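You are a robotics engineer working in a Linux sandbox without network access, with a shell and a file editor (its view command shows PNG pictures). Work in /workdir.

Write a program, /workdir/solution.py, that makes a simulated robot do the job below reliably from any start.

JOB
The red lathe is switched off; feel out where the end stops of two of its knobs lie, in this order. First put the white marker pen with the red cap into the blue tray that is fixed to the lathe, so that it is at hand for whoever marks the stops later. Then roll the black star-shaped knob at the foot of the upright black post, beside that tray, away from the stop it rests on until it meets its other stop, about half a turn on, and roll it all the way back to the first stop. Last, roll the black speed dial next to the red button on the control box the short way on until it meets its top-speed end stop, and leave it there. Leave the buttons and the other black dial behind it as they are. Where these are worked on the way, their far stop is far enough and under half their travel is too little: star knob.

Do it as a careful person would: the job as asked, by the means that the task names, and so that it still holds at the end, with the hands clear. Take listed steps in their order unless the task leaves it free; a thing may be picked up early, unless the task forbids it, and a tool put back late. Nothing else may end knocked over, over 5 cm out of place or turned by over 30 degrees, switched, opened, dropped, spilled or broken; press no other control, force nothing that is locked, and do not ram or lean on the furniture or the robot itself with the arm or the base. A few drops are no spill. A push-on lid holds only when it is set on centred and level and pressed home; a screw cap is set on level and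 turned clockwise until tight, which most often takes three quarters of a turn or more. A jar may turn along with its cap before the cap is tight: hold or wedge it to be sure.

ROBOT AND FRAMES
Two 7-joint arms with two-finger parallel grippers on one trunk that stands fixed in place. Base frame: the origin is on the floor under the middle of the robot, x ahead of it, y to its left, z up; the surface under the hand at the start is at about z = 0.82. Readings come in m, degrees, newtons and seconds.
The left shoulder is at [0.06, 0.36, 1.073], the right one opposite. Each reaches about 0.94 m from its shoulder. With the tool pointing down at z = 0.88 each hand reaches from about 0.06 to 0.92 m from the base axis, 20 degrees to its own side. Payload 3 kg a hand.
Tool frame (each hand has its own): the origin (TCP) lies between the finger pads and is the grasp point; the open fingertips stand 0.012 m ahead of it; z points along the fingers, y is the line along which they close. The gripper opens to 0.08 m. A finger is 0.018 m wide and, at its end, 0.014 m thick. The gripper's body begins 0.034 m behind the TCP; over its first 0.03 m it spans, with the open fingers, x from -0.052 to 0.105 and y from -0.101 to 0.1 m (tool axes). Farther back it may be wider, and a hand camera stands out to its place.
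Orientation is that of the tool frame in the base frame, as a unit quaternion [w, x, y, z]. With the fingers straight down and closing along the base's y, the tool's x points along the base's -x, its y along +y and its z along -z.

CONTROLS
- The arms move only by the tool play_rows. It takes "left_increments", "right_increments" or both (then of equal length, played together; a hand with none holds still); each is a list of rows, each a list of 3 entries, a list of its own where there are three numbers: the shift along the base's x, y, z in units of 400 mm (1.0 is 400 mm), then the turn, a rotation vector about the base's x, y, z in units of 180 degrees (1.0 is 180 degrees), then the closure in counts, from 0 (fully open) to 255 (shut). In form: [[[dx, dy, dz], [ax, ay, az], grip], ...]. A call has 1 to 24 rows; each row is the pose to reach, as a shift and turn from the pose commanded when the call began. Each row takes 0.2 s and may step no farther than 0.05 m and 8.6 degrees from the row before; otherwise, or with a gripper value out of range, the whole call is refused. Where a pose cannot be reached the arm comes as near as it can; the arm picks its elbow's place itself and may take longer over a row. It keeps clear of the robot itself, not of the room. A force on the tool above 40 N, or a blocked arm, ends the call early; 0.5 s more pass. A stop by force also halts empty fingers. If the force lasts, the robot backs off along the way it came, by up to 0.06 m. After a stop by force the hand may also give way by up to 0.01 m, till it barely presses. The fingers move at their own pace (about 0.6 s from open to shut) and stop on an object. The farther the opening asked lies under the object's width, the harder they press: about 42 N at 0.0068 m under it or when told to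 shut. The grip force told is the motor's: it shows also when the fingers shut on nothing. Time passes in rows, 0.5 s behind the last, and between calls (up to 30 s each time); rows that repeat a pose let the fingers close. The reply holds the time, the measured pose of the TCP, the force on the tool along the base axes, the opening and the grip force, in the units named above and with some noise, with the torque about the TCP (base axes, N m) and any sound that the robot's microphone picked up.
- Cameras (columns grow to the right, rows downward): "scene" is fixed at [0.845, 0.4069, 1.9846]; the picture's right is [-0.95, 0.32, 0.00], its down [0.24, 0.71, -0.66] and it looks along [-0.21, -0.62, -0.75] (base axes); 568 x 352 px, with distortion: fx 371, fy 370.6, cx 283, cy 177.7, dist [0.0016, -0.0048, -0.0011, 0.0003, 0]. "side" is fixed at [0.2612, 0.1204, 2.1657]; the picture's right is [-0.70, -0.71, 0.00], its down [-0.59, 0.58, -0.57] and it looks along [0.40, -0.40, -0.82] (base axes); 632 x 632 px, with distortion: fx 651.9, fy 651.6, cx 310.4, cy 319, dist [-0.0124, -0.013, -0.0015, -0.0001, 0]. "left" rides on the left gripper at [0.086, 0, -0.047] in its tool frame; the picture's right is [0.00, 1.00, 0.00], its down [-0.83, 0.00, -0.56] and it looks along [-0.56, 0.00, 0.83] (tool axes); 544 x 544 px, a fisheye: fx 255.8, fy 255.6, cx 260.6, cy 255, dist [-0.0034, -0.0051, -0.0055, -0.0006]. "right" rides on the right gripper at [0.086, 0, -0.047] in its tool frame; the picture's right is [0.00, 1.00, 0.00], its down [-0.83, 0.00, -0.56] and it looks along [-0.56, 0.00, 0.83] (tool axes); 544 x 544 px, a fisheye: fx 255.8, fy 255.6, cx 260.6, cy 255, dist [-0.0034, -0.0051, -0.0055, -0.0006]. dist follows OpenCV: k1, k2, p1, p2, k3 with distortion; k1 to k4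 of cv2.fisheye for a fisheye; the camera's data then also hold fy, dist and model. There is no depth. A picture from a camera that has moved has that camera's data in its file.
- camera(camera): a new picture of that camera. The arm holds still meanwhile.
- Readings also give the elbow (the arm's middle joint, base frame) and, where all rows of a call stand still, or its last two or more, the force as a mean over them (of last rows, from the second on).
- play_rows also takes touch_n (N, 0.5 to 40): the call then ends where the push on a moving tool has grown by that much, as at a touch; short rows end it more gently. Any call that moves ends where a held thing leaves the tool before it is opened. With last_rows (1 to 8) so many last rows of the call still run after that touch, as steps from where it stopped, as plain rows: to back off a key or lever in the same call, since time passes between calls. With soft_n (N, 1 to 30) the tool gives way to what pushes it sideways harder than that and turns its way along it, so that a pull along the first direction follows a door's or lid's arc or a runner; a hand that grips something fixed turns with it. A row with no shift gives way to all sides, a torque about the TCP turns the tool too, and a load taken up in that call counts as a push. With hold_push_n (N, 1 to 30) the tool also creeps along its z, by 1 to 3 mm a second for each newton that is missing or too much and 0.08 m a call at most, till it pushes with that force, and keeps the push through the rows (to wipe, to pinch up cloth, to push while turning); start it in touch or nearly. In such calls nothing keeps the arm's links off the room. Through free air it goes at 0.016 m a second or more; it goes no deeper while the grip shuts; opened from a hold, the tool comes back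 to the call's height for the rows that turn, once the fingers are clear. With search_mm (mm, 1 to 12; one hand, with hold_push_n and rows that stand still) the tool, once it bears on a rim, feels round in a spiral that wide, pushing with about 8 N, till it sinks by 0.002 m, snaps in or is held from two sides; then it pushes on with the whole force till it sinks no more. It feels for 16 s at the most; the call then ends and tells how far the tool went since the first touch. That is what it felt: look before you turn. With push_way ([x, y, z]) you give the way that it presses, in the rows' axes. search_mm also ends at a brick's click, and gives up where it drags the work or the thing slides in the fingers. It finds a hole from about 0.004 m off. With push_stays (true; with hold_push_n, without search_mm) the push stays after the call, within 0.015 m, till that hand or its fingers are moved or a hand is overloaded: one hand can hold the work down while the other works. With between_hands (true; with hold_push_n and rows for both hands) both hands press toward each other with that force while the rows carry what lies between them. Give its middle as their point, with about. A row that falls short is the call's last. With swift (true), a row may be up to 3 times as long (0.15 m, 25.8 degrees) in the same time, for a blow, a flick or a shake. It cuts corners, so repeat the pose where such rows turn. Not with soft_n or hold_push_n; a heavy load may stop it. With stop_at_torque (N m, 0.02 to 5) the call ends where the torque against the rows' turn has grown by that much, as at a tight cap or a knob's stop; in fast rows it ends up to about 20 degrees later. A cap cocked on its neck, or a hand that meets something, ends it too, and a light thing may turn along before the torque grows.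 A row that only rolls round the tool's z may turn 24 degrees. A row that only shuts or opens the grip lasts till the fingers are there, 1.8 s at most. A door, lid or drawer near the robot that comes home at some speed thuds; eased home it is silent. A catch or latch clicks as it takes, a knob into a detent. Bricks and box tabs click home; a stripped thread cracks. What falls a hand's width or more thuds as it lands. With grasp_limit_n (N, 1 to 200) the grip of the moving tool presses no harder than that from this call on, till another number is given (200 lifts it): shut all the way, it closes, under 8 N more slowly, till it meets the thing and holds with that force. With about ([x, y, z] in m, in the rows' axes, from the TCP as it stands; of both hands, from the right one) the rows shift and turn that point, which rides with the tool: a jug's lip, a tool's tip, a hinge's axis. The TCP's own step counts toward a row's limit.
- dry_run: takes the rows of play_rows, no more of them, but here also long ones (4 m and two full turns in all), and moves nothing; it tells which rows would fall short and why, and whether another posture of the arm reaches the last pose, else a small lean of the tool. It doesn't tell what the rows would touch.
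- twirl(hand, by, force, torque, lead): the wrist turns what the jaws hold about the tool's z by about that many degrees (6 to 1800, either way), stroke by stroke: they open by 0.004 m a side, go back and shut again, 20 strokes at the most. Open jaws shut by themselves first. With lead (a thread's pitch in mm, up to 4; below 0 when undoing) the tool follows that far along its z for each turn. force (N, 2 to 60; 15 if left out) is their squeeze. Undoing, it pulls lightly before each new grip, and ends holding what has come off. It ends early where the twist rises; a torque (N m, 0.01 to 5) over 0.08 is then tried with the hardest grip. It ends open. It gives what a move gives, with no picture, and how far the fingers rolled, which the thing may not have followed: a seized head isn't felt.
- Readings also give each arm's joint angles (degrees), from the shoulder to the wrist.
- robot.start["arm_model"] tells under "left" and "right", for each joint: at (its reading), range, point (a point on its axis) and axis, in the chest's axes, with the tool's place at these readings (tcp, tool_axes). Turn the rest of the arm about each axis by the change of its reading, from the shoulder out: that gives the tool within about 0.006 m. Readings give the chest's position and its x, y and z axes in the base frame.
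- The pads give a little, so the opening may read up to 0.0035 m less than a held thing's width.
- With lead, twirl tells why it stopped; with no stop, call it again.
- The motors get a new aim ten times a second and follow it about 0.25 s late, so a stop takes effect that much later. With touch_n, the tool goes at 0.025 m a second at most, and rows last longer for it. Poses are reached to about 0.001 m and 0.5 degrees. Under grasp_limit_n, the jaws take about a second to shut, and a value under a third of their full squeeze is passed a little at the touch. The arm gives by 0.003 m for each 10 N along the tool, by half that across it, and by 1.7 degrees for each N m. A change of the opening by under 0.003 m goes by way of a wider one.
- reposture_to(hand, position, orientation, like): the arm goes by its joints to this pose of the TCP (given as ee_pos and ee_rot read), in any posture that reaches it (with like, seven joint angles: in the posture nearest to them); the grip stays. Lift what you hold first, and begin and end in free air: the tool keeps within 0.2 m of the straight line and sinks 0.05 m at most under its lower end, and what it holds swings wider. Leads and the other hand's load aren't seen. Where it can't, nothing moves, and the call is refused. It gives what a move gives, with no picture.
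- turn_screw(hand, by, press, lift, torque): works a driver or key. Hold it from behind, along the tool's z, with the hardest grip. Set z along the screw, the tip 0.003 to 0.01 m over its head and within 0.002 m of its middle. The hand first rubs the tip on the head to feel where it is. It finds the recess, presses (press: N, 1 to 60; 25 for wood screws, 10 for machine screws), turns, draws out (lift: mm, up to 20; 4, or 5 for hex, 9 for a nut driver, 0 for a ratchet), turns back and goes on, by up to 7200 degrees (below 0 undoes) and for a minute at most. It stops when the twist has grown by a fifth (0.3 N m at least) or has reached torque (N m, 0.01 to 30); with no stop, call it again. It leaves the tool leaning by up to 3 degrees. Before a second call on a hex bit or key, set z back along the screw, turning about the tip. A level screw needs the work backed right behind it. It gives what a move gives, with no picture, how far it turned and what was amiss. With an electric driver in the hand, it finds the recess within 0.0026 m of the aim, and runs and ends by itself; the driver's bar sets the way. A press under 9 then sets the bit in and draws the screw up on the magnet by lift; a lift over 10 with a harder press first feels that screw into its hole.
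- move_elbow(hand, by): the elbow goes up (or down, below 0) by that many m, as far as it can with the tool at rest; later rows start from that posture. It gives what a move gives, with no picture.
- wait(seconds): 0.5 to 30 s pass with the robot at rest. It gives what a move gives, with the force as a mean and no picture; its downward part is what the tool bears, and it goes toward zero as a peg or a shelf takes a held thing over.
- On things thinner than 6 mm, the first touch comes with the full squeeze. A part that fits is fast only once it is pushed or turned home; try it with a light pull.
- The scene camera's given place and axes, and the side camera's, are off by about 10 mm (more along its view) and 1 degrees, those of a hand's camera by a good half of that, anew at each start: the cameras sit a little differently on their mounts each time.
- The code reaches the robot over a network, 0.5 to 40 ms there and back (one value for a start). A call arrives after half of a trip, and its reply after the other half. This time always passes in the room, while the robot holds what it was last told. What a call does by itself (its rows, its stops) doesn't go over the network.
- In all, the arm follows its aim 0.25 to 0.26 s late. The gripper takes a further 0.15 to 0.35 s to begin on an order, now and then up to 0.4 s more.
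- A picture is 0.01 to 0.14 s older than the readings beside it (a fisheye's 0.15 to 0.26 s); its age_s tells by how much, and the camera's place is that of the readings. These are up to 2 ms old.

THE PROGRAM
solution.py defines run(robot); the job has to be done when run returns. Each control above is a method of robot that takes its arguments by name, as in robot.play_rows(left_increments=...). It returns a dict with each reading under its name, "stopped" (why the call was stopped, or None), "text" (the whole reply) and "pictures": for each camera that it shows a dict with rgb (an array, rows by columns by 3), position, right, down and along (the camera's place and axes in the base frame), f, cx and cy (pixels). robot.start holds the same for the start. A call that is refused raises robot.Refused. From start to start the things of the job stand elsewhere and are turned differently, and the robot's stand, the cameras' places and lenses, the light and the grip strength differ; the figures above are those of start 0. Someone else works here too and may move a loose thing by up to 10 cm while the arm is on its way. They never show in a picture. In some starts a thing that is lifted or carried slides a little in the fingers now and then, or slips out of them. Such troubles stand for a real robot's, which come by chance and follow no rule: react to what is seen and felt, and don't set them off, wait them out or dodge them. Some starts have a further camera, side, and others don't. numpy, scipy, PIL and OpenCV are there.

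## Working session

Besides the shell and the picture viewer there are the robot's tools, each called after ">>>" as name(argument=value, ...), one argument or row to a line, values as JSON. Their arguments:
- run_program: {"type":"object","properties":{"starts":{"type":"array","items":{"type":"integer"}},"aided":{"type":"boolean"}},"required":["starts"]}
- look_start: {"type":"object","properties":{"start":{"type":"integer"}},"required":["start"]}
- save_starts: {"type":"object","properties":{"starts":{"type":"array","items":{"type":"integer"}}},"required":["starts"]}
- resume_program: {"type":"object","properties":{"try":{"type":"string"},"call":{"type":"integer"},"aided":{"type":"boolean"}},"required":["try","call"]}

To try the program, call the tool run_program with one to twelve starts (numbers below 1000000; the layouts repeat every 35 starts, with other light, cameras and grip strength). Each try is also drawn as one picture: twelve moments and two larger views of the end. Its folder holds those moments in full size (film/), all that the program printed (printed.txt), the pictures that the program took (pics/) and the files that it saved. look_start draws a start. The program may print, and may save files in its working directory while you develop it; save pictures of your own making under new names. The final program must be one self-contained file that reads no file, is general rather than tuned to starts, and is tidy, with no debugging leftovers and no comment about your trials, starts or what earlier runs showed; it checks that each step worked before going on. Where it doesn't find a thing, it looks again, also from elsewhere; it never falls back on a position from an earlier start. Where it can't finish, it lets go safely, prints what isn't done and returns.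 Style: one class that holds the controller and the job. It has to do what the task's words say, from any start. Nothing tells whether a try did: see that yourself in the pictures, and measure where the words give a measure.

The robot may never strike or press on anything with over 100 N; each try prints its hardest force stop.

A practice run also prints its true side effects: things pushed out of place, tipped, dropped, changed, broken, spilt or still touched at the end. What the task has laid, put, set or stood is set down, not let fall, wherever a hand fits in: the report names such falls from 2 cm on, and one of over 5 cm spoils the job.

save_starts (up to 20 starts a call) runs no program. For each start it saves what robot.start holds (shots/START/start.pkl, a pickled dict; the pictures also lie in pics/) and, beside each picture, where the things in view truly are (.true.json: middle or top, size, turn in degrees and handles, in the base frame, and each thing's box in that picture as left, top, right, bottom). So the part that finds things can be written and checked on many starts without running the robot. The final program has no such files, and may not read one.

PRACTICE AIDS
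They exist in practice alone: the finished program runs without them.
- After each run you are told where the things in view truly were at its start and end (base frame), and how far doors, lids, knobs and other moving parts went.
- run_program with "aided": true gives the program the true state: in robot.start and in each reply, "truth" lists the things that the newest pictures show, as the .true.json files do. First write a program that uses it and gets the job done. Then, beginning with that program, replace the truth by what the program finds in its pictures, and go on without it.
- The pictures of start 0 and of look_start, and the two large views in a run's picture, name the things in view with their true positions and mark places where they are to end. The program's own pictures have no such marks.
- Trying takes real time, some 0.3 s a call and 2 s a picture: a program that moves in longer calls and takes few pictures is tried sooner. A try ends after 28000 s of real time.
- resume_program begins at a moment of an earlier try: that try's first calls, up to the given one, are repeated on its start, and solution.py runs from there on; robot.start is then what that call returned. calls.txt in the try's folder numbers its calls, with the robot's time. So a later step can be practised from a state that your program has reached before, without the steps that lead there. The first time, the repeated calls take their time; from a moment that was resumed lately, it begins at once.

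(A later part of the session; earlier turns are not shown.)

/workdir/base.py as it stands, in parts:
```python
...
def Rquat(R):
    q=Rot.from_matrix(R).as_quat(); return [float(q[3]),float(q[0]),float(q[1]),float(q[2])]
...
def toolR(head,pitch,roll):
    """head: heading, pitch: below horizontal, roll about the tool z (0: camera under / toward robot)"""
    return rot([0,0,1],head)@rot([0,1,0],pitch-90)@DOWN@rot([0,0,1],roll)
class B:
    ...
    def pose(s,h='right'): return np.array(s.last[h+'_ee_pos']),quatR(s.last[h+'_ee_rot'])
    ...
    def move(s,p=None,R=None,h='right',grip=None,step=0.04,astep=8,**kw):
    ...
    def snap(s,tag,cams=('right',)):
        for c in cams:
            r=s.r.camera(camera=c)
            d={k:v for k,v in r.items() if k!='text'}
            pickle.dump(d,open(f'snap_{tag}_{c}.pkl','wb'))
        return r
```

>>> run_program(
  starts=[0],
  aided=true,
)

```text
start 0: the program ran to its end; ended at 37 s after 37 calls; force stops 0; side effects: none; picture: runs/004_start0/film.png
truly, at the start (base frame, m): marker pen middle [0.328, -0.349, 0.829], turned 92.0 degrees; blue dust tray top [0.798, -0.05, 0.968], turned -90.0 degrees; star knob middle [0.846, -0.222, 0.998], turned to 180.0 degrees (shut 0.0, open 180.0); speed dial middle [0.923, -0.397, 1.216], turned to 235.0 degrees (shut 0.0, open 270.0)
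truly, at the end (base frame, m): marker pen middle [0.328, -0.349, 0.829], turned 92.0 degrees; blue dust tray top [0.798, -0.05, 0.968], turned -90.0 degrees; star knob middle [0.846, -0.222, 0.998], turned to 180.0 degrees (shut 0.0, open 180.0); speed dial middle [0.923, -0.397, 1.216], turned to 235.0 degrees (shut 0.0, open 270.0); accessory post middle [0.884, -0.2, 1.047], slid to -0.0 (shut 0.0, open 0.035); tee handle jaw key middle [0.694, -0.248, 0.826], turned -102.0 degrees; tool rest banjo middle [0.943, -0.167, 0.973], slid to -0.0 (shut -0.05, open 0.012); masking tape middle [0.68, -0.13, 0.832], turned -90.0 degrees; banjo clamp plate middle [0.95, -0.198, 0.931], slid to 0.0 (shut -0.004, open 0.26); four-jaw chuck middle [0.95, -0.235, 1.105], turned to -0.0 degrees (shut 0.0, open 360.0); first chuck jaw middle [0.914, -0.153, 1.101], slid to 0.008 (shut 0.0, open 0.014); chuck screw middle [0.916, -0.187, 1.132], turned to 853.3 degrees (shut 0.0, open 1440.0); second chuck jaw middle [0.954, -0.153, 1.069], slid to 0.008 (shut 0.0, open 0.014); hand brush middle [0.546, -0.195, 0.838], turned -90.0 degrees; wood lathe cord middle [0.824, -0.512, 0.875]; green start button middle [0.919, -0.316, 1.213], slid to -0.0 (shut 0.0, open 0.004)
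truly, parts that move: star knob turns from 0 (shut) to 180 (open) degrees: 180 at the start, 180 to 180 on the way, 180 at the end; speed dial turns from 0 (shut) to 270 (open) degrees: 235 at the start, 235 to 235 on the way, 235 at the end; accessory post slides from 0 (shut) to 35 (open) mm: -0 at the start, -0 to -0 on the way, -0 at the end; chuck screw turns from 0 (shut) to 1440 (open) degrees: 853.3 at the start, 853.3 to 853.3 on the way, 853.3 at the end; first chuck jaw slides from 0 (shut) to 14 (open) mm: 8 at the start, 8 to 8 on the way, 8 at the end; green start button slides from 0 (shut) to 4 (open) mm: -0 at the start, -0 to -0 on the way, -0 at the end; red stop button slides from 0 (shut) to 4 (open) mm: -0 at the start, -0 to -0 on the way, -0 at the end; fourth chuck jaw slides from 0 (shut) to 14 (open) mm: 8 at the start, 8 to 8 on the way, 8 at the end
0915] F [0.0, 0.5, 1.0] M [-0.02, -0.02, 0.0] op 0.0799 0.0 q [73.1, 79.1, -102.8, 83.9, 88.7, 84.2, 118.9] stop None
   elbow [0.2264, -0.0883, 1.1515]
time: 16.7
left_ee_pos: [0.2996, 0.3005, 1.4198]
left_ee_rot: [0.0, 0.0, 1.0, 0.0]
left_force: [0.2, 0.1, -0.2]
left_moment: [0.05, -0.04, 0.0]
left_opening: 0.0801
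left_gripper_force: 0.0
left_joint angles: [44.4, -41.7, -12.6, 100.3, -9.7, 120.4, 30.1]
left_elbow: [-0.036, 0.4773, 1.3613]
right_ee_pos: [0.7246, -0.2919, 1.1482]
right_ee_rot: [-0.168, 0.74, 0.199, 0.62]
right_force: [-0.4, 0.2, 0.4]
right_moment: [0.01, 0.03, -0.02]
right_opening: 0.0799
right_gripper_force: 0.0
right_joint angles: [-5.5, 3.2, 8.5, 119.3, 125.8, 33.5, 43.7]
right_elbow: [0.1586, -0.3557, 1.3864]
chest position: [0.0001, -0.0001, 1.0729]
chest axes: [[1.0, -0.0001, 0.0], [0.0001, 1.0, 0.0], [0.0, 0.0, 1.0]]
h t 18.1 p [0.726, -0.292, 0.9991] F [1.0, 0.4, 0.1] M [0.04, 0.01, 0.03] op 0.0799 0.0 q [-12.7, 19.5, 12.1, 125.0, 142.8, 58.0, 17.1] stop None
   elbow [0.2423, -0.3824, 1.3444]
i t 19.0 p [0.7762, -0.2618, 0.998] F [-0.8, -0.7, -0.4] M [0.01, -0.01, -0.02] op 0.0799 0.1 q [-9.6, 26.6, 13.0, 113.5, 143.6, 52.3, 17.7] stop None
   elbow [0.2728, -0.3758, 1.32]
j t 22.1 p [0.7758, -0.2618, 0.997] F [-0.3, 0.5, 0.4] M [-0.07, 0.0, 0.02] op 0.0799 0.0 q [2.4, 25.8, 0.0, 114.4, 145.7, 55.3, -68.7] stop None
   elbow [0.2722, -0.3498, 1.3206]
k t 25.0 p [0.7778, -0.2623, 0.9974] F [0.1, 0.7, -0.3] M [0.04, 0.01, 0.01] op 0.0799 0.2 q [14.4, 26.6, -12.8, 114.5, 147.6, 57.9, -155.1] stop None
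   elbow [0.2711, -0.3232, 1.319]
l t 25.8 p [0.81, -0.2425, 0.9997] F [-0.9, -0.2, -0.6] M [0.0, 0.0, 0.02] op 0.0799 0.1 q [15.2, 31.1, -12.0, 106.5, 148.8, 54.4, -153.6] stop None
   elbow [0.2885, -0.3169, 1.3044]
m t 28.8 p [0.8122, -0.241, 0.9962] F [-0.4, 0.8, -0.7] M [0.0, 0.01, 0.01] op 0.0799 0.1 q [1.6, 31.3, 3.3, 105.2, 146.2, 50.7, -69.1] stop None
   elbow [0.2939, -0.3485, 1.2997]
n t 31.8 p [0.8107, -0.2424, 0.9984] F [-0.4, 0.3, 0.7] M [0.04, -0.02, -0.05] op 0.0799 0.1 q [-12.5, 32.5, 19.1, 104.7, 143.8, 47.2, 15.5] stop None
   elbow [0.295, -0.3858, 1.2974]
o t 34.1 p [0.8122, -0.2425, 0.9977] F [1.0, 0.2, -0.6] M [0.02, -0.03, -0.01] op 0.0799 0.1 q [-24.2, 36.3, 32.5, 103.5, 141.2, 43.4, 79.8] stop None
   elbow [0.3003, -0.4186, 1.285]
p t 36.5 p [0.7425, -0.2826, 0.9984] F [0.3, -0.1, -0.5] M [0.0, 0.01, 0.0] op 0.0799 0.1 q [-19.5, 22.6, 20.5, 121.1, 141.8, 54.5, 15.1] stop None
   elbow [0.25, -0.3955, 1.3364]
```

```bash
cd /workdir; head -12 runs/004_start0/printed.txt | cut -c1-200; cat > mont.py <<'E'
import sys,pickle,cv2,numpy as np
def load(run,tag,c='right'): return pickle.load(open(f'runs/{run}/snap_{tag}_{c}.pkl','rb'))['pictures'][c]
def mont(ims,cols,name,s=1):
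    ims=[cv2.resize(i,None,fx=s,fy=s,interpolation=cv2.INTER_CUBIC if s>1 else cv2.INTER_AREA) for i in ims]
    h=max(i.shape[0] for i in ims);w=max(i.shape[1] for i in ims)
    rows=-(-len(ims)//cols);o=np.zeros((rows*h,cols*w,3),np.uint8)
    for k,i in enumerate(ims):
        if i.ndim==2: i=np.dstack([i]*3)
        o[k//cols*h:k//cols*h+i.shape[0],k%cols*w:k%cols*w+i.shape[1]]=i
    cv2.imwrite(name,o[...,::-1])
if __name__=='__main__':
    mont([load(sys.argv[1],t)['rgb'] for t in sys.argv[2].split(',')],3,'v/c.png')
E
python3 mont.py 004_start0 c,g,i,j,k,n
```

```text
a t 4.5 p [0.4987, -0.1996, 1.2007] F [-0.2, 0.0, 0.4] M [-0.01, -0.05, 0.03] op 0.0799 0.1 q [4.7, -17.3, 13.3, 117.6, 4.0, 79.5, 16.7] stop None
   elbow [0.0396, -0.3422, 1.3993]
b t 6.3 p [0.6804, -0.0991, 1.1194] F [-0.4, 0.9, 0.4] M [0.01, 0.0, 0.0] op 0.0799 0.1 q [9.1, 19.1, 17.0, 87.8, -8.0, 69.6, 27.3] stop None
   elbow [0.2339, -0.3098, 1.3442]
c t 9.0 p [0.7715, -0.1208, 1.0805] F [0.6, -0.9, 0.8] M [0.04, 0.0, 0.0] op 0.0799 0.1 q [16.7, 25.9, 2.9, 87.4, -6.3, 47.0, 103.1] stop None
   elbow [0.2633, -0.295, 1.321]
d t 11.2 p [0.7624, -0.0923, 1.0859] F [-0.6, -0.6, 0.8] M [0.02, -0.03, 0.02] op 0.0799 0.2 q [72.8, 74.3, -97.4, 81.3, 82.3, 80.6, 118.7] stop None
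   elbow [0.2263, -0.0968, 1.1714]
e t 11.9 p [0.7622, -0.0933, 1.0859] F [0.0, -1.3, -0.1] M [0.0, 0.0, 0.01] op 0.0799 0.1 q [71.7, 81.0, -104.1, 81.4, 90.0, 86.2, 118.8] stop None
   elbow [0.2329, -0.0896, 1.1418]
f t 12.7 p [0.7589, -0.1016, 1.0915] F [0.0, 0.5, 1.0] M [-0.02, -0.02, 0.0] op 0.0799 0.0 q [73.1, 79.1, -102.8, 83.9, 88.7, 84.2, 118.9] stop None
   elbow [0.2264, -0.0883, 1.1515]
```

View /workdir/v/c.png

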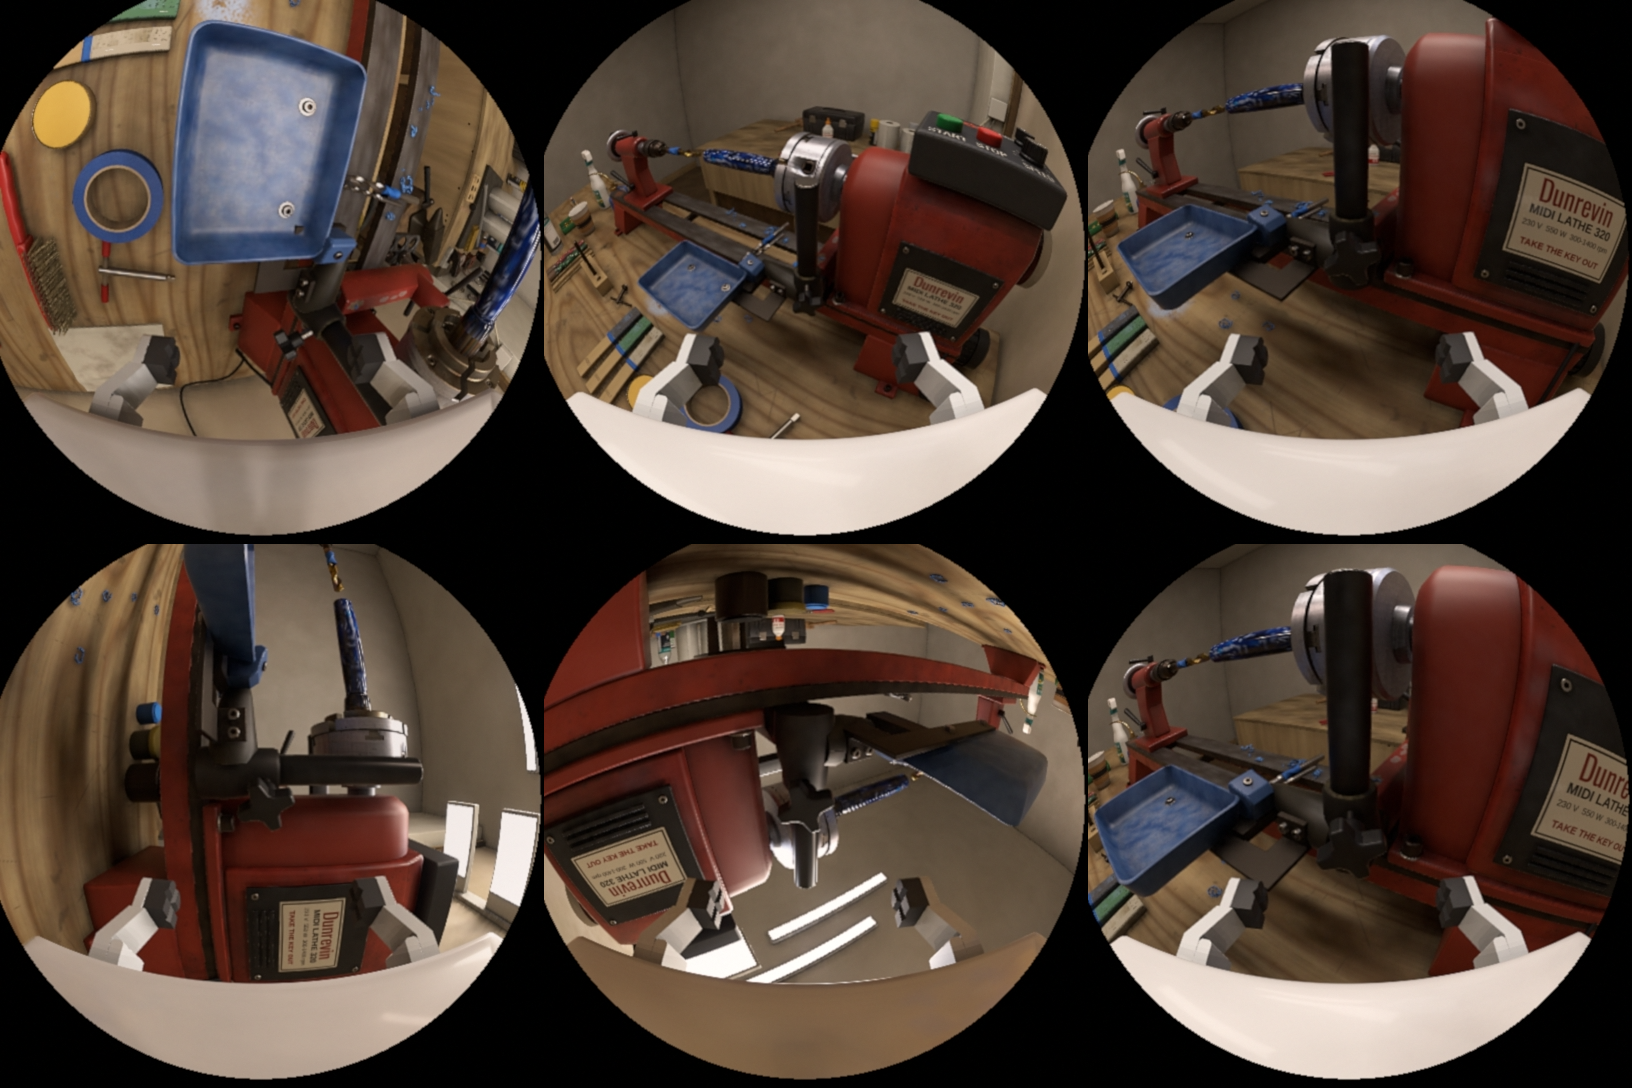

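```bash
cd /workdir; cat > cam.py <<'E'
import numpy as np, cv2, pickle, glob
from scipy.spatial.transform import Rotation as Rot
from scipy.optimize import least_squares
class Cam:
    def __init__(s,p,x=np.zeros(9)):
        s.p=p; s.rgb=p['rgb']; s.set(x)
    def set(s,x):
        p=s.p; R=np.array([p['right'],p['down'],p['along']]).T
        u,_,vt=np.linalg.svd(R); R=u@vt
        s.R=R@Rot.from_rotvec(x[:3]).as_matrix(); s.t=np.array(p['position'])+R@x[3:6]
        e=x[6:] if len(x)>6 else np.zeros(3)
        s.f=np.array([p['f'],p['fy']])*(1+e[0]); s.c=np.array([p['cx']+e[1],p['cy']+e[2]]); s.k=np.array(p['dist'])
    def proj(s,P):
        v=(np.asarray(P)-s.t)@s.R; r=np.hypot(v[...,0],v[...,1])+1e-12; th=np.arctan2(r,v[...,2]); t2=th*th;k=s.k
        d=th*(1+t2*(k[0]+t2*(k[1]+t2*(k[2]+t2*k[3]))))
        return v[...,:2]*(d/r)[...,None]*s.f+s.c
    def ray(s,uv):
        m=(np.asarray(uv,float)-s.c)/s.f; d=np.linalg.norm(m,axis=-1)+1e-12; th=d.copy();k=s.k
        for _ in range(6):
            t2=th*th; th=d/(1+t2*(k[0]+t2*(k[1]+t2*(k[2]+t2*k[3]))))
        v=np.concatenate([m*(np.sin(th)/d)[...,None],np.cos(th)[...,None]],-1)
        return v@s.R.T
    def plane(s,o,a,b,n,res):
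        g=np.meshgrid((np.arange(n[0])-(n[0]-1)/2)*res,(np.arange(n[1])-(n[1]-1)/2)*res)
        P=np.asarray(o)+g[0][...,None]*np.asarray(a)+g[1][...,None]*np.asarray(b)
        uv=s.proj(P).astype(np.float32)
        return cv2.remap(s.rgb,uv[...,0],uv[...,1],cv2.INTER_CUBIC)
def tri(cams,uvs):
    A=np.zeros((3,3));b=np.zeros(3)
    for c,u in zip(cams,uvs):
        d=c.ray(u);M=np.eye(3)-np.outer(d,d);A+=M;b+=M@c.t
    P=np.linalg.solve(A,b);return P,[round(float(np.linalg.norm(c.proj(P)-u)),1) for c,u in zip(cams,uvs)]
def valid(p):
    h,w=p['rgb'].shape[:2];y,x=np.mgrid[:h,:w]
    m=(np.hypot(x-p['cx'],y-p['cy'])<270)&(y<425-0.0008*(x-260)**2)
    m&=~((y>325)&(abs(abs(x-260)-130)<60))
    return m.astype(np.uint8)
def calib(cams,nx=9,verbose=True):
    sift=cv2.SIFT_create(contrastThreshold=0.015,enable_precise_upscale=True);F=[]
    for c in cams:
        g=cv2.cvtColor(c.rgb,cv2.COLOR_RGB2GRAY)
        k,d=sift.detectAndCompute(g,valid(c.p)); F.append((np.array([a.pt for a in k]),d))
    prs=[];bf=cv2.BFMatcher()
    for i in range(len(cams)):
        for j in range(i):
            m=[a for a,b in bf.knnMatch(F[i][1],F[j][1],k=2) if a.distance<0.7*b.distance]
            if len(m)<8 or np.linalg.norm(cams[i].t-cams[j].t)<0.02: continue
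            prs.append([i,j,F[i][0][[a.queryIdx for a in m]],F[j][0][[a.trainIdx for a in m]]])
    def res(x,split=False):
        xx=np.zeros(9);xx[:nx]=x
        for c in cams:c.set(xx)
        o=[]
        for i,j,u,v in prs:
            a=cams[i].ray(u);b=cams[j].ray(v);t=cams[j].t-cams[i].t
            na=np.cross(t,a);nb=np.cross(t,b)
            o.append(256*(na*b).sum(1)/np.sqrt((na**2).sum(1)+(nb**2).sum(1)))
        return o if split else np.concatenate(o)
    x=np.zeros(nx)
    for gate,fs in((15,2),(3,.5),(1.5,.3)):
        for p,r in zip(prs,res(x,True)): k=abs(r)<gate;p[2]=p[2][k];p[3]=p[3][k]
        s=least_squares(res,x,loss='cauchy',f_scale=fs,x_scale=[.01,.01,.01,.005,.005,.005,.005,1,1][:nx]);x=s.x
    r=res(x)
    if verbose:
        sd=np.sqrt(np.diag(np.linalg.inv(s.jac.T@s.jac)))*r.std();k=np.array([57.3]*3+[1e3]*3+[100,1,1])[:nx]
        print(len(r),'rms',r.std().round(2),(x*k).round(2),(sd*k).round(2))
    xx=np.zeros(9);xx[:nx]=x;return xx
def loadall(run):
    return {f.split('snap_')[1][:-10]:Cam(pickle.load(open(f,'rb'))['pictures']['right']) for f in sorted(glob.glob(f'runs/{run}/snap_*_right.pkl'))}
E
cat > t.py <<'E'
from cam import *
np.set_printoptions(suppress=True,linewidth=160)
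for run in('003_start0','004_start0'):
    C=loadall(run)
    calib(list(C.values()),6); x=calib(list(C.values()),9)
C=list(loadall('003_start0').values())+list(loadall('004_start0').values())
x=calib(C,9); np.save('x0.npy',x)
E
time python3 t.py
```

```text
3002 rms 0.78 [-0.07 -0.3   0.31  0.18 -6.14 -8.71] [0.05 0.03 0.06 0.27 0.45 0.61]
3069 rms 0.79 [-0.62 -0.79  0.33 -0.54 -3.65 -6.17 -0.36 -2.37  3.29] [0.12 0.18 0.06 0.27 0.64 1.21 0.2  0.76 0.59]
1901 rms 0.69 [  0.13  -0.54   0.48   1.33  -3.19 -10.94] [0.04 0.03 0.06 0.19 0.33 0.55]
1942 rms 0.72 [  0.06   0.02   0.53   1.22  -3.05 -12.44   0.36   2.31   0.19] [0.17 0.25 0.07 0.21 0.61 1.04 0.22 1.07 0.9 ]
9172 rms 0.72 [-0.28 -0.45  0.25  0.05 -1.66 -9.14 -0.37 -0.52  2.77] [0.06 0.11 0.03 0.11 0.19 0.41 0.08 0.45 0.28]
real	1m57.012s
user	2m39.203s
sys	0m1.677s
```

```bash
cd /workdir; cat >> base.py <<'E'
class C(B):
    """tracks the commanded pose as position + (head, pitch, roll)"""
    def __init__(s,robot,ang=(0,90,0)):
        B.__init__(s,robot); s.p,s.R=s.pose(); s.a=np.array(ang,float)
    def sync(s): s.p,s.R=s.pose()
    def path(s,poses,hold=0,**kw):
        i=0
        poses=list(poses)+[poses[-1]]*hold
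        while i<len(poses):
            ch=poses[i:i+20]; i+=20
            rows=[[((p-s.p)/0.4).tolist(),(Rot.from_matrix(R@s.R.T).as_rotvec()/np.pi).tolist(),s.grip['right']] for p,R in ch]
            s.last=s.r.play_rows(right_increments=rows,**kw)
            if s.last['stopped']: s.sync(); return False
            s.p,s.R=ch[-1]
        return True
    def go(s,p=None,a=None,grip=None,step=0.04,astep=8,hold=0,**kw):
        if grip is not None: s.grip['right']=grip
        p=s.p if p is None else np.array(p,float); a=s.a if a is None else np.array(a,float)
        n=max(1,int(np.ceil(max(np.linalg.norm(p-s.p)/step,np.abs(a-s.a).sum()/astep))))
        poses=[(s.p+(p-s.p)*i/n,toolR(*(s.a+(a-s.a)*i/n))) for i in range(1,n+1)]
        s.a=a
        return s.path(poses,hold,**kw)
    def repost(s,p,a,like):
        s.last=s.r.reposture_to(hand='right',position=list(map(float,p)),orientation=Rquat(toolR(*a)),like=like)
        s.p=np.array(p,float);s.a=np.array(a,float);s.R=toolR(*a)
    def show(s,tag='',h='right'):
        l=s.last; print(tag,'t',l['time'],'dp',((np.array(l[h+'_ee_pos'])-s.p)*1e3).round(1),'dR',np.degrees(Rot.from_matrix(s.R.T@s.pose()[1]).as_rotvec()).round(1),'F',l[h+'_force'],'M',l[h+'_moment'],'op',l[h+'_opening'],l[h+'_gripper_force'],'q',np.round(l[h+'_joint angles']).astype(int).tolist(),'ey',l['right_elbow'][1],l['stopped'] or '')
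E
cat base.py > solution.py; cat >> solution.py <<'E'
def run(robot):
    b=C(robot)
    def go(tag,p,a,cams=('right',)):
        b.go(p,a,hold=3); b.show(tag); r=b.snap(tag,cams); return r
    b.move([0.30,0.30,1.42],None,h='left')
    go('a',[0.50,-0.20,1.20],(0,90,0))
    go('b',[0.68,-0.10,1.12],(0,85,0))
    go('c',[0.77,-0.12,1.08],(10,70,80))
    go('d',[0.77,-0.02,1.08],(10,70,-80))
    go('e',[0.76,-0.08,1.14],(10,55,-160))
    go('f',[0.72,-0.27,1.20],(10,45,-160))
    go('f2',[0.85,-0.35,1.28],(0,35,-170))
    go('f3',[0.87,-0.41,1.27],(0,35,-170))
    go('f4',[0.72,-0.27,1.20],(10,35,-170))
    K=np.array([0.846,-0.222,0.998]);A=np.array([.866,.5,0])
    b.repost(K-0.14*A+[0,0,0.15],(30,10,-180),[0,10,0,120,140,40,15]); b.show('rep')
    go('g',None,None)
    go('h',K-0.14*A,(30,0,-180))
    go('i',K-0.08*A,(30,0,-180))
    go('j',K-0.08*A,(30,0,-270))
    go('k',K-0.08*A,(30,0,-360))
    go('l',K-0.04*A,(30,0,-360))
    go('m',K-0.04*A,(30,0,-270))
    go('n',K-0.04*A,(30,0,-180))
    go('o',K-0.04*A,(30,0,-135))
    go('p',K-0.12*A,(30,0,-180))
E
```

```text
(no output)
```

>>> run_program(
  starts=[0],
)

```text
start 0: the program ran to its end; ended at 61 s after 41 calls; force stops 0; side effects: none; picture: runs/005_start0/film.png
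truly, at the start (base frame, m): marker pen middle [0.328, -0.349, 0.829], turned 92.0 degrees; blue dust tray top [0.798, -0.05, 0.968], turned -90.0 degrees; star knob middle [0.846, -0.222, 0.998], turned to 180.0 degrees (shut 0.0, open 180.0); speed dial middle [0.923, -0.397, 1.216], turned to 235.0 degrees (shut 0.0, open 270.0)
truly, at the end (base frame, m): marker pen middle [0.328, -0.349, 0.829], turned 92.0 degrees; blue dust tray top [0.798, -0.05, 0.968], turned -90.0 degrees; star knob middle [0.846, -0.222, 0.998], turned to 180.0 degrees (shut 0.0, open 180.0); speed dial middle [0.923, -0.397, 1.216], turned to 235.0 degrees (shut 0.0, open 270.0); accessory post middle [0.884, -0.2, 1.047], slid to -0.0 (shut 0.0, open 0.035); tee handle jaw key middle [0.694, -0.248, 0.826], turned -102.0 degrees; tool rest banjo middle [0.943, -0.167, 0.973], slid to -0.0 (shut -0.05, open 0.012); banjo clamp plate middle [0.95, -0.198, 0.931], slid to 0.0 (shut -0.004, open 0.26); masking tape middle [0.68, -0.13, 0.832], turned -90.0 degrees; four-jaw chuck middle [0.95, -0.235, 1.105], turned to -0.0 degrees (shut 0.0, open 360.0); first chuck jaw middle [0.914, -0.153, 1.101], slid to 0.008 (shut 0.0, open 0.014); chuck screw middle [0.916, -0.187, 1.132], turned to 853.3 degrees (shut 0.0, open 1440.0); second chuck jaw middle [0.954, -0.153, 1.069], slid to 0.008 (shut 0.0, open 0.014); hand brush middle [0.546, -0.195, 0.838], turned -90.0 degrees; wood lathe cord middle [0.824, -0.512, 0.875]; green start button middle [0.919, -0.316, 1.213], slid to -0.0 (shut 0.0, open 0.004)
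truly, parts that move: star knob turns from 0 (shut) to 180 (open) degrees: 180 at the start, 180 to 180 on the way, 180 at the end; speed dial turns from 0 (shut) to 270 (open) degrees: 235 at the start, 235 to 235 on the way, 235 at the end; accessory post slides from 0 (shut) to 35 (open) mm: -0 at the start, -0 to -0 on the way, -0 at the end; chuck screw turns from 0 (shut) to 1440 (open) degrees: 853.3 at the start, 853.3 to 853.3 on the way, 853.3 at the end; first chuck jaw slides from 0 (shut) to 14 (open) mm: 8 at the start, 8 to 8 on the way, 8 at the end; green start button slides from 0 (shut) to 4 (open) mm: -0 at the start, -0 to -0 on the way, -0 at the end; red stop button slides from 0 (shut) to 4 (open) mm: -0 at the start, -0 to -0 on the way, -0 at the end; fourth chuck jaw slides from 0 (shut) to 14 (open) mm: 8 at the start, 8 to 8 on the way, 8 at the end
[-0.1 -0.1  0. ] F [0.6, 0.3, 0.0] M [-0.01, 0.0, -0.01] op 0.0799 0.1 q [6, 38, 30, 73, -28, 56, -50] ey -0.2937 
e t 20.6 dp [-0.5  0.   0.4] dR [0.1 0.2 0. ] F [-0.7, 0.2, 0.1] M [0.0, 0.01, -0.01] op 0.0799 0.0 q [-13, 24, 42, 94, -38, 37, -124] ey -0.3482 
f t 23.0 dp [ 0.4 -0.4 -0.3] dR [ 0.1  0.  -0. ] F [-1.2, -0.6, 0.3] M [0.0, 0.02, 0.05] op 0.0799 0.0 q [-44, -1, 51, 118, 7, 17, -168] ey -0.3427 
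f2 t 25.1 dp [-0.2  0.3 -0.2] dR [0.  0.  0.1] F [-0.4, -0.4, -0.4] M [-0.02, 0.0, 0.04] op 0.0799 0.0 q [-31, 22, 37, 86, -30, 23, -151] ey -0.41 
f3 t 26.7 dp [-0.6  0.2  0. ] dR [-0.   0.1  0.1] F [-0.4, 0.9, -0.1] M [-0.01, 0.0, -0.03] op 0.0799 0.0 q [-36, 28, 41, 80, -29, 23, -157] ey -0.4387 
f4 t 29.3 dp [ 0.1 -0.9  0.2] dR [0.1 0.2 0. ] F [0.0, 0.6, -0.3] M [-0.02, 0.01, -0.02] op 0.0799 0.1 q [-72, -2, 82, 123, 24, 2, -192] ey -0.3368 
rep t 35.5 dp [ 0.1 -0.8 -0.1] dR [ 0.   0.  -0.3] F [-0.2, -0.3, 0.8] M [0.01, -0.04, 0.02] op 0.0799 0.1 q [-15, 3, 19, 119, 126, 33, 43] ey -0.3592 
g t 36.9 dp [ 0.1 -0.7  0. ] dR [-0.2 -0.1 -0.2] F [-0.4, 0.8, -0.3] M [0.0, 0.01, 0.03] op 0.0799 0.0 q [-15, 3, 19, 119, 126, 33, 43] ey -0.3592 
h t 38.8 dp [ 0.1 -0.9  0.2] dR [-0.1  0.   0.1] F [0.2, 0.7, 1.1] M [-0.01, -0.01, 0.01] op 0.0799 0.1 q [-13, 19, 12, 125, 142, 58, 18] ey -0.3826 
i t 40.3 dp [-0.  -0.5 -0.1] dR [-0.1  0.   0.1] F [0.1, 0.1, -0.7] M [0.0, 0.01, -0.04] op 0.0799 0.1 q [-10, 27, 13, 114, 144, 52, 17] ey -0.3764 
j t 43.9 dp [-0.  -0.1  0.6] dR [ 0.1 -0.1 -0.1] F [-0.7, -0.8, 0.3] M [0.02, 0.0, 0.02] op 0.0799 0.1 q [2, 26, 0, 114, 146, 55, -69] ey -0.3509 
k t 47.5 dp [0.1 0.2 0.2] dR [-0.2 -0.1  0.1] F [0.4, -0.3, 0.3] M [0.02, -0.02, -0.02] op 0.0799 0.1 q [14, 26, -12, 115, 147, 58, -155] ey -0.3276 
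l t 48.8 dp [0.8 0.6 0.4] dR [-0.3 -0.1  0.1] F [-1.1, 0.2, -0.4] M [-0.01, 0.0, -0.01] op 0.0799 0.1 q [15, 32, -12, 106, 148, 54, -153] ey -0.3186 
m t 52.4 dp [-0.2  0.1  0. ] dR [ 0.1 -0.2 -0.3] F [-0.7, 1.1, -0.2] M [0.0, 0.01, -0.01] op 0.0799 0.1 q [1, 31, 4, 106, 146, 51, -69] ey -0.3494 
n t 55.9 dp [ 0.  -0.2  0. ] dR [-0.  -0.2  0. ] F [0.5, 0.7, 0.4] M [-0.04, 0.03, 0.01] op 0.0799 0.0 q [-13, 33, 19, 104, 143, 47, 16] ey -0.3893 
o t 58.2 dp [-0.2  0.1  0.3] dR [-0.1  0.  -0.2] F [0.0, -0.5, -0.3] M [0.0, 0.0, 0.02] op 0.0799 0.0 q [-20, 34, 28, 104, 142, 44, 57] ey -0.4013 
p t 60.6 dp [ 0.6 -0.4  0.3] dR [ 0.2 -0.1  0.2] F [0.1, 0.1, 1.0] M [0.0, -0.01, 0.01] op 0.0799 0.0 q [-19, 23, 20, 121, 142, 55, 16] ey -0.3947
```

```bash
cd /workdir; cat > t.py <<'E'
from cam import *
np.set_printoptions(suppress=True,linewidth=160)
C=loadall('005_start0')
x6=calib(list(C.values()),6); x=calib(list(C.values()),9);np.save('x0.npy',x6)
E
time python3 t.py
cat > zoom.py <<'E'
import sys
from mont import *
def crop(im,x0,y0,w,h,s,gain=1):
    a=(255*np.clip((im[y0:y0+h,x0:x0+w]/255.)**gain,0,1)).astype(np.uint8)
    a=cv2.resize(a,None,fx=s,fy=s,interpolation=cv2.INTER_CUBIC)
    st=20 if w<200 else 50
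    for x in range(-(-x0//st)*st,x0+w,st):
        X=int((x-x0+.5)*s);cv2.line(a,(X,0),(X,8),(255,255,0));cv2.putText(a,str(x),(X-10,20),0,.35,(255,255,0))
        for y in range(-(-y0//st)*st,y0+h,st): cv2.circle(a,(X,int((y-y0+.5)*s)),1,(0,255,0),-1)
    for y in range(-(-y0//st)*st,y0+h,st):
        Y=int((y-y0+.5)*s);cv2.putText(a,str(y),(0,Y+4),0,.35,(255,255,0))
    return a
E
python3 mont.py 005_start0 b,d,e,f2,f3,l
```

```text
5216 rms 0.41 [  0.09  -0.26   0.46  -0.34  -2.66 -11.53] [0.01 0.01 0.01 0.05 0.12 0.16]
5210 rms 0.4 [  0.19  -0.16   0.47  -0.34  -2.87 -11.46  -0.01   0.43  -0.49] [0.04 0.05 0.01 0.06 0.14 0.23 0.04 0.22 0.19]
real	0m43.089s
user	0m57.259s
sys	0m0.873s
```

View /workdir/v/c.png

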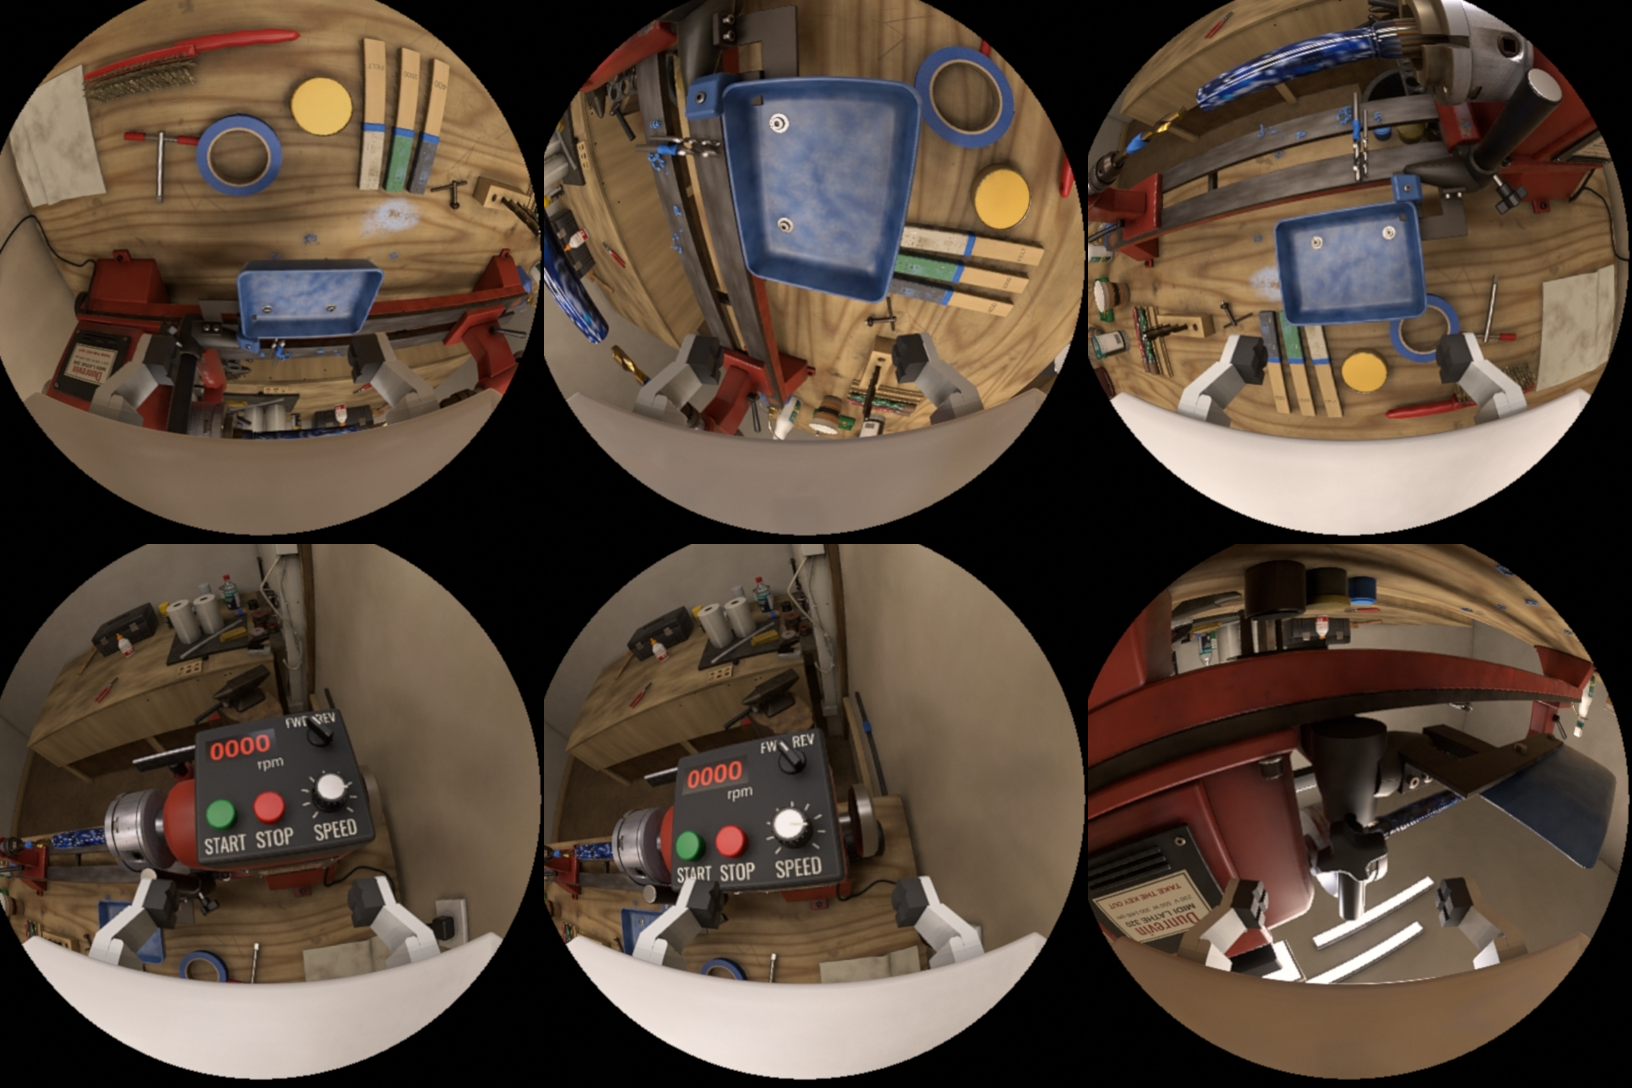

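```bash
cd /workdir; cat > t.py <<'E'
from cam import *
from mont import mont
np.set_printoptions(suppress=True,linewidth=160,precision=4)
C=loadall('005_start0');x=np.load('x0.npy')
for c in C.values():c.set(x)
def grid(im,res,step=0.01):
    im=im.copy();h,w=im.shape[:2]
    for i in range(-20,21):
        for j in range(-20,21):
            cv2.circle(im,(int(w/2+i*step/res),int(h/2+j*step/res)),2 if i%5==0 and j%5==0 else 1,(255,255,0) if i%5==0 and j%5==0 else (0,255,0),-1)
    return im
def best(tags,o,n,a,b,size,hs,res=0.0005,gain=1):
    out=[]
    for h in hs:
        I=[cv2.cvtColor(C[t].plane(np.array(o)+h*np.array(n),a,b,size,res),cv2.COLOR_RGB2GRAY).astype(np.float32) for t in tags]
        I=[cv2.GaussianBlur(i,(0,0),1)-cv2.GaussianBlur(i,(0,0),5) for i in I];I=[i/i.std() for i in I]
        out.append(np.mean([(I[i]*I[j]).mean() for i in range(len(I)) for j in range(i)]))
    k=np.argmax(out);return hs[k],out[k]
X,Y,Z=np.eye(3)
print('table',best('abcd',[.62,-.1,0],Z,-Y,-X,(200,200),np.arange(.81,.83,.0005),.001))
print('floor',best('cde',[.80,-.05,0],Z,-Y,-X,(200,120),np.arange(.96,.98,.0005)))
print('panel',best(['f2','f3','f'],[.93,-.36,0],Z,-Y,-X,(220,180),np.arange(1.2,1.215,.0005)))
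print('plate',best('ghi',[0,-.35,1.03],X,-Y,-Z,(140,100),np.arange(.87,.91,.0005)))
ims=[]
for z in(.968,.990,.996):
    ims.append(grid(np.mean([C[t].plane([.8,-.05,z],-Y,-X,(540,440),1/3000) for t in 'cd'],0).astype(np.uint8),1/3000))
for z in(1.207,1.216,1.226):
    ims.append(grid(np.mean([C[t].plane([.94,-.36,z],-Y,-X,(540,440),1/3000) for t in ('f2','f3')],0).astype(np.uint8),1/3000))
mont(ims,3,'v/c.png')
E
python3 t.py
```

```text
table (np.float64(0.8294999999999979), np.float32(0.1119023))
floor (np.float64(0.9704999999999988), np.float32(0.5551245))
panel (np.float64(1.2074999999999991), np.float32(0.602221))
plate (np.float64(0.8864999999999982), np.float32(0.86296725))
```

View /workdir/v/c.png

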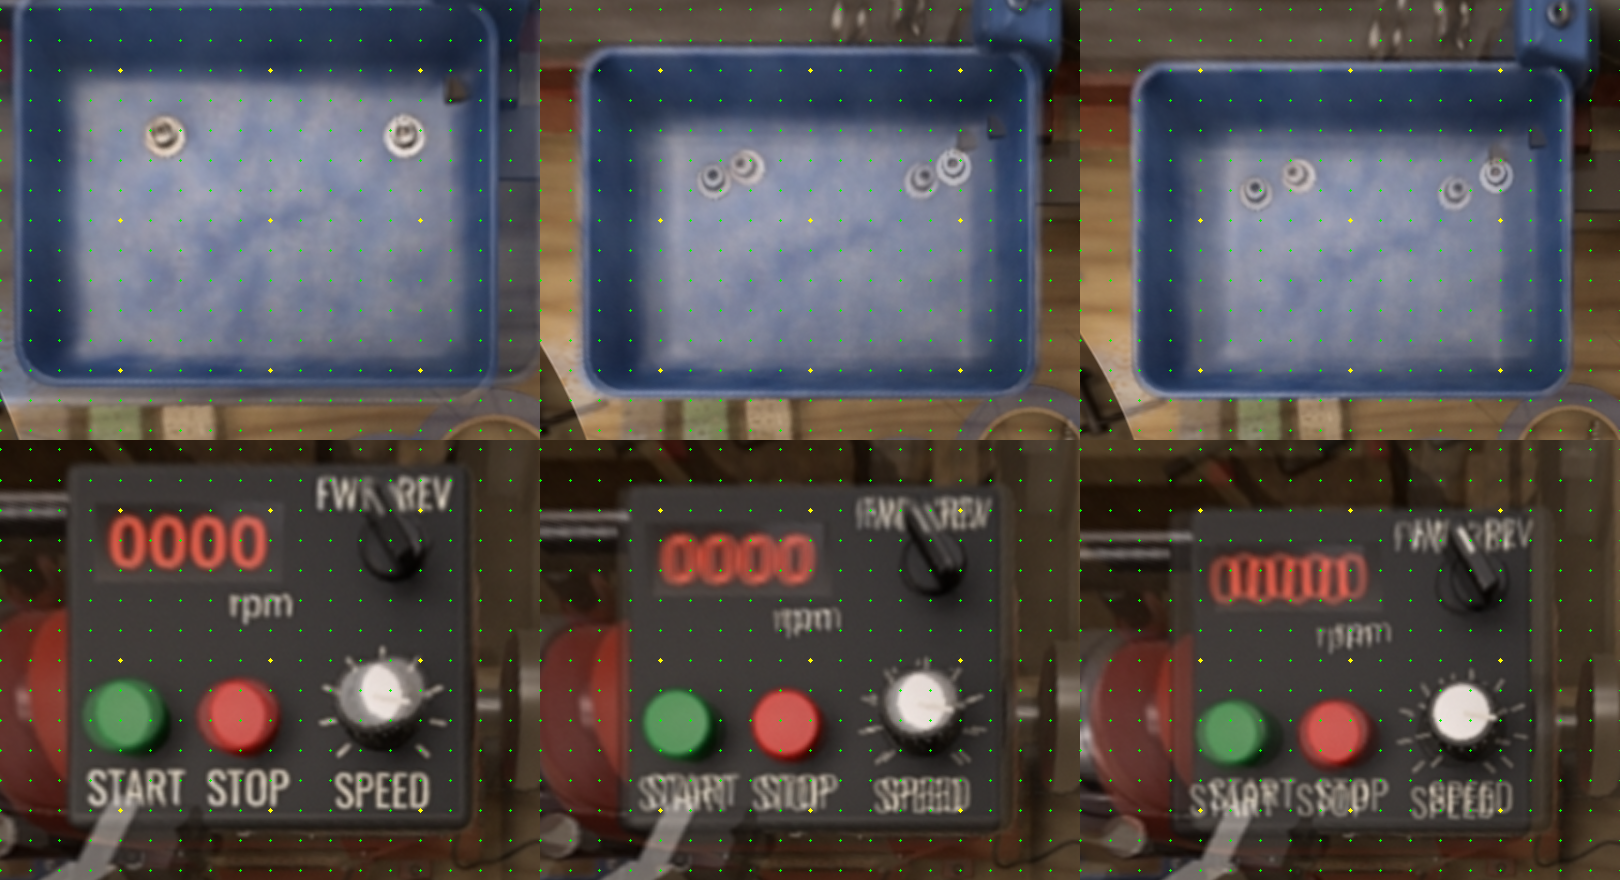

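```bash
cd /workdir; cat > geo.py <<'E'
from cam import *
from mont import mont
np.set_printoptions(suppress=True,linewidth=160,precision=4)
def grid(im,res,step=0.01):
    im=im.copy();h,w=im.shape[:2]
    for i in range(-20,21):
        for j in range(-20,21):
            cv2.circle(im,(int(w/2+i*step/res),int(h/2+j*step/res)),2 if i%5==0 and j%5==0 else 1,(255,255,0) if i%5==0 and j%5==0 else (0,255,0),-1)
    return im
def gam(i,g=0.5): return (255*(i/255.)**g).astype(np.uint8)
X,Y,Z=np.eye(3)
E
cat > t.py <<'E'
from geo import *
C=loadall('005_start0');x=np.load('x0.npy')
for c in C.values():c.set(x)
A=np.array([np.sqrt(.75),.5,0]);N=np.array([.5,-np.sqrt(.75),0]);P=np.array([.884,-.2,.998])
ims=[]
for t in 'ijklmno':
    ims.append(grid(gam(C[t].plane(P-0.052*A,N,-Z,(400,400),1/5000)),1/5000))
ims.append(grid(gam(C['e'].plane(P-0.04*A,N,-A,(400,400),1/5000)),1/5000))
ims.append(grid(gam(C['f4'].plane(P-0.04*A,N,-A,(400,400),1/5000)),1/5000))
ims.append(grid(gam(C['c'].plane(P-0.04*A,N,-A,(400,400),1/5000)),1/5000))
ims.append(grid(gam(C['g'].plane(P-0.052*A,N,-Z,(400,400),1/5000)),1/5000))
ims.append(grid(gam(C['h'].plane(P-0.052*A,N,-Z,(400,400),1/5000)),1/5000))
mont(ims,4,'v/c.png')
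E
python3 t.py
```

```text
(no output)
```

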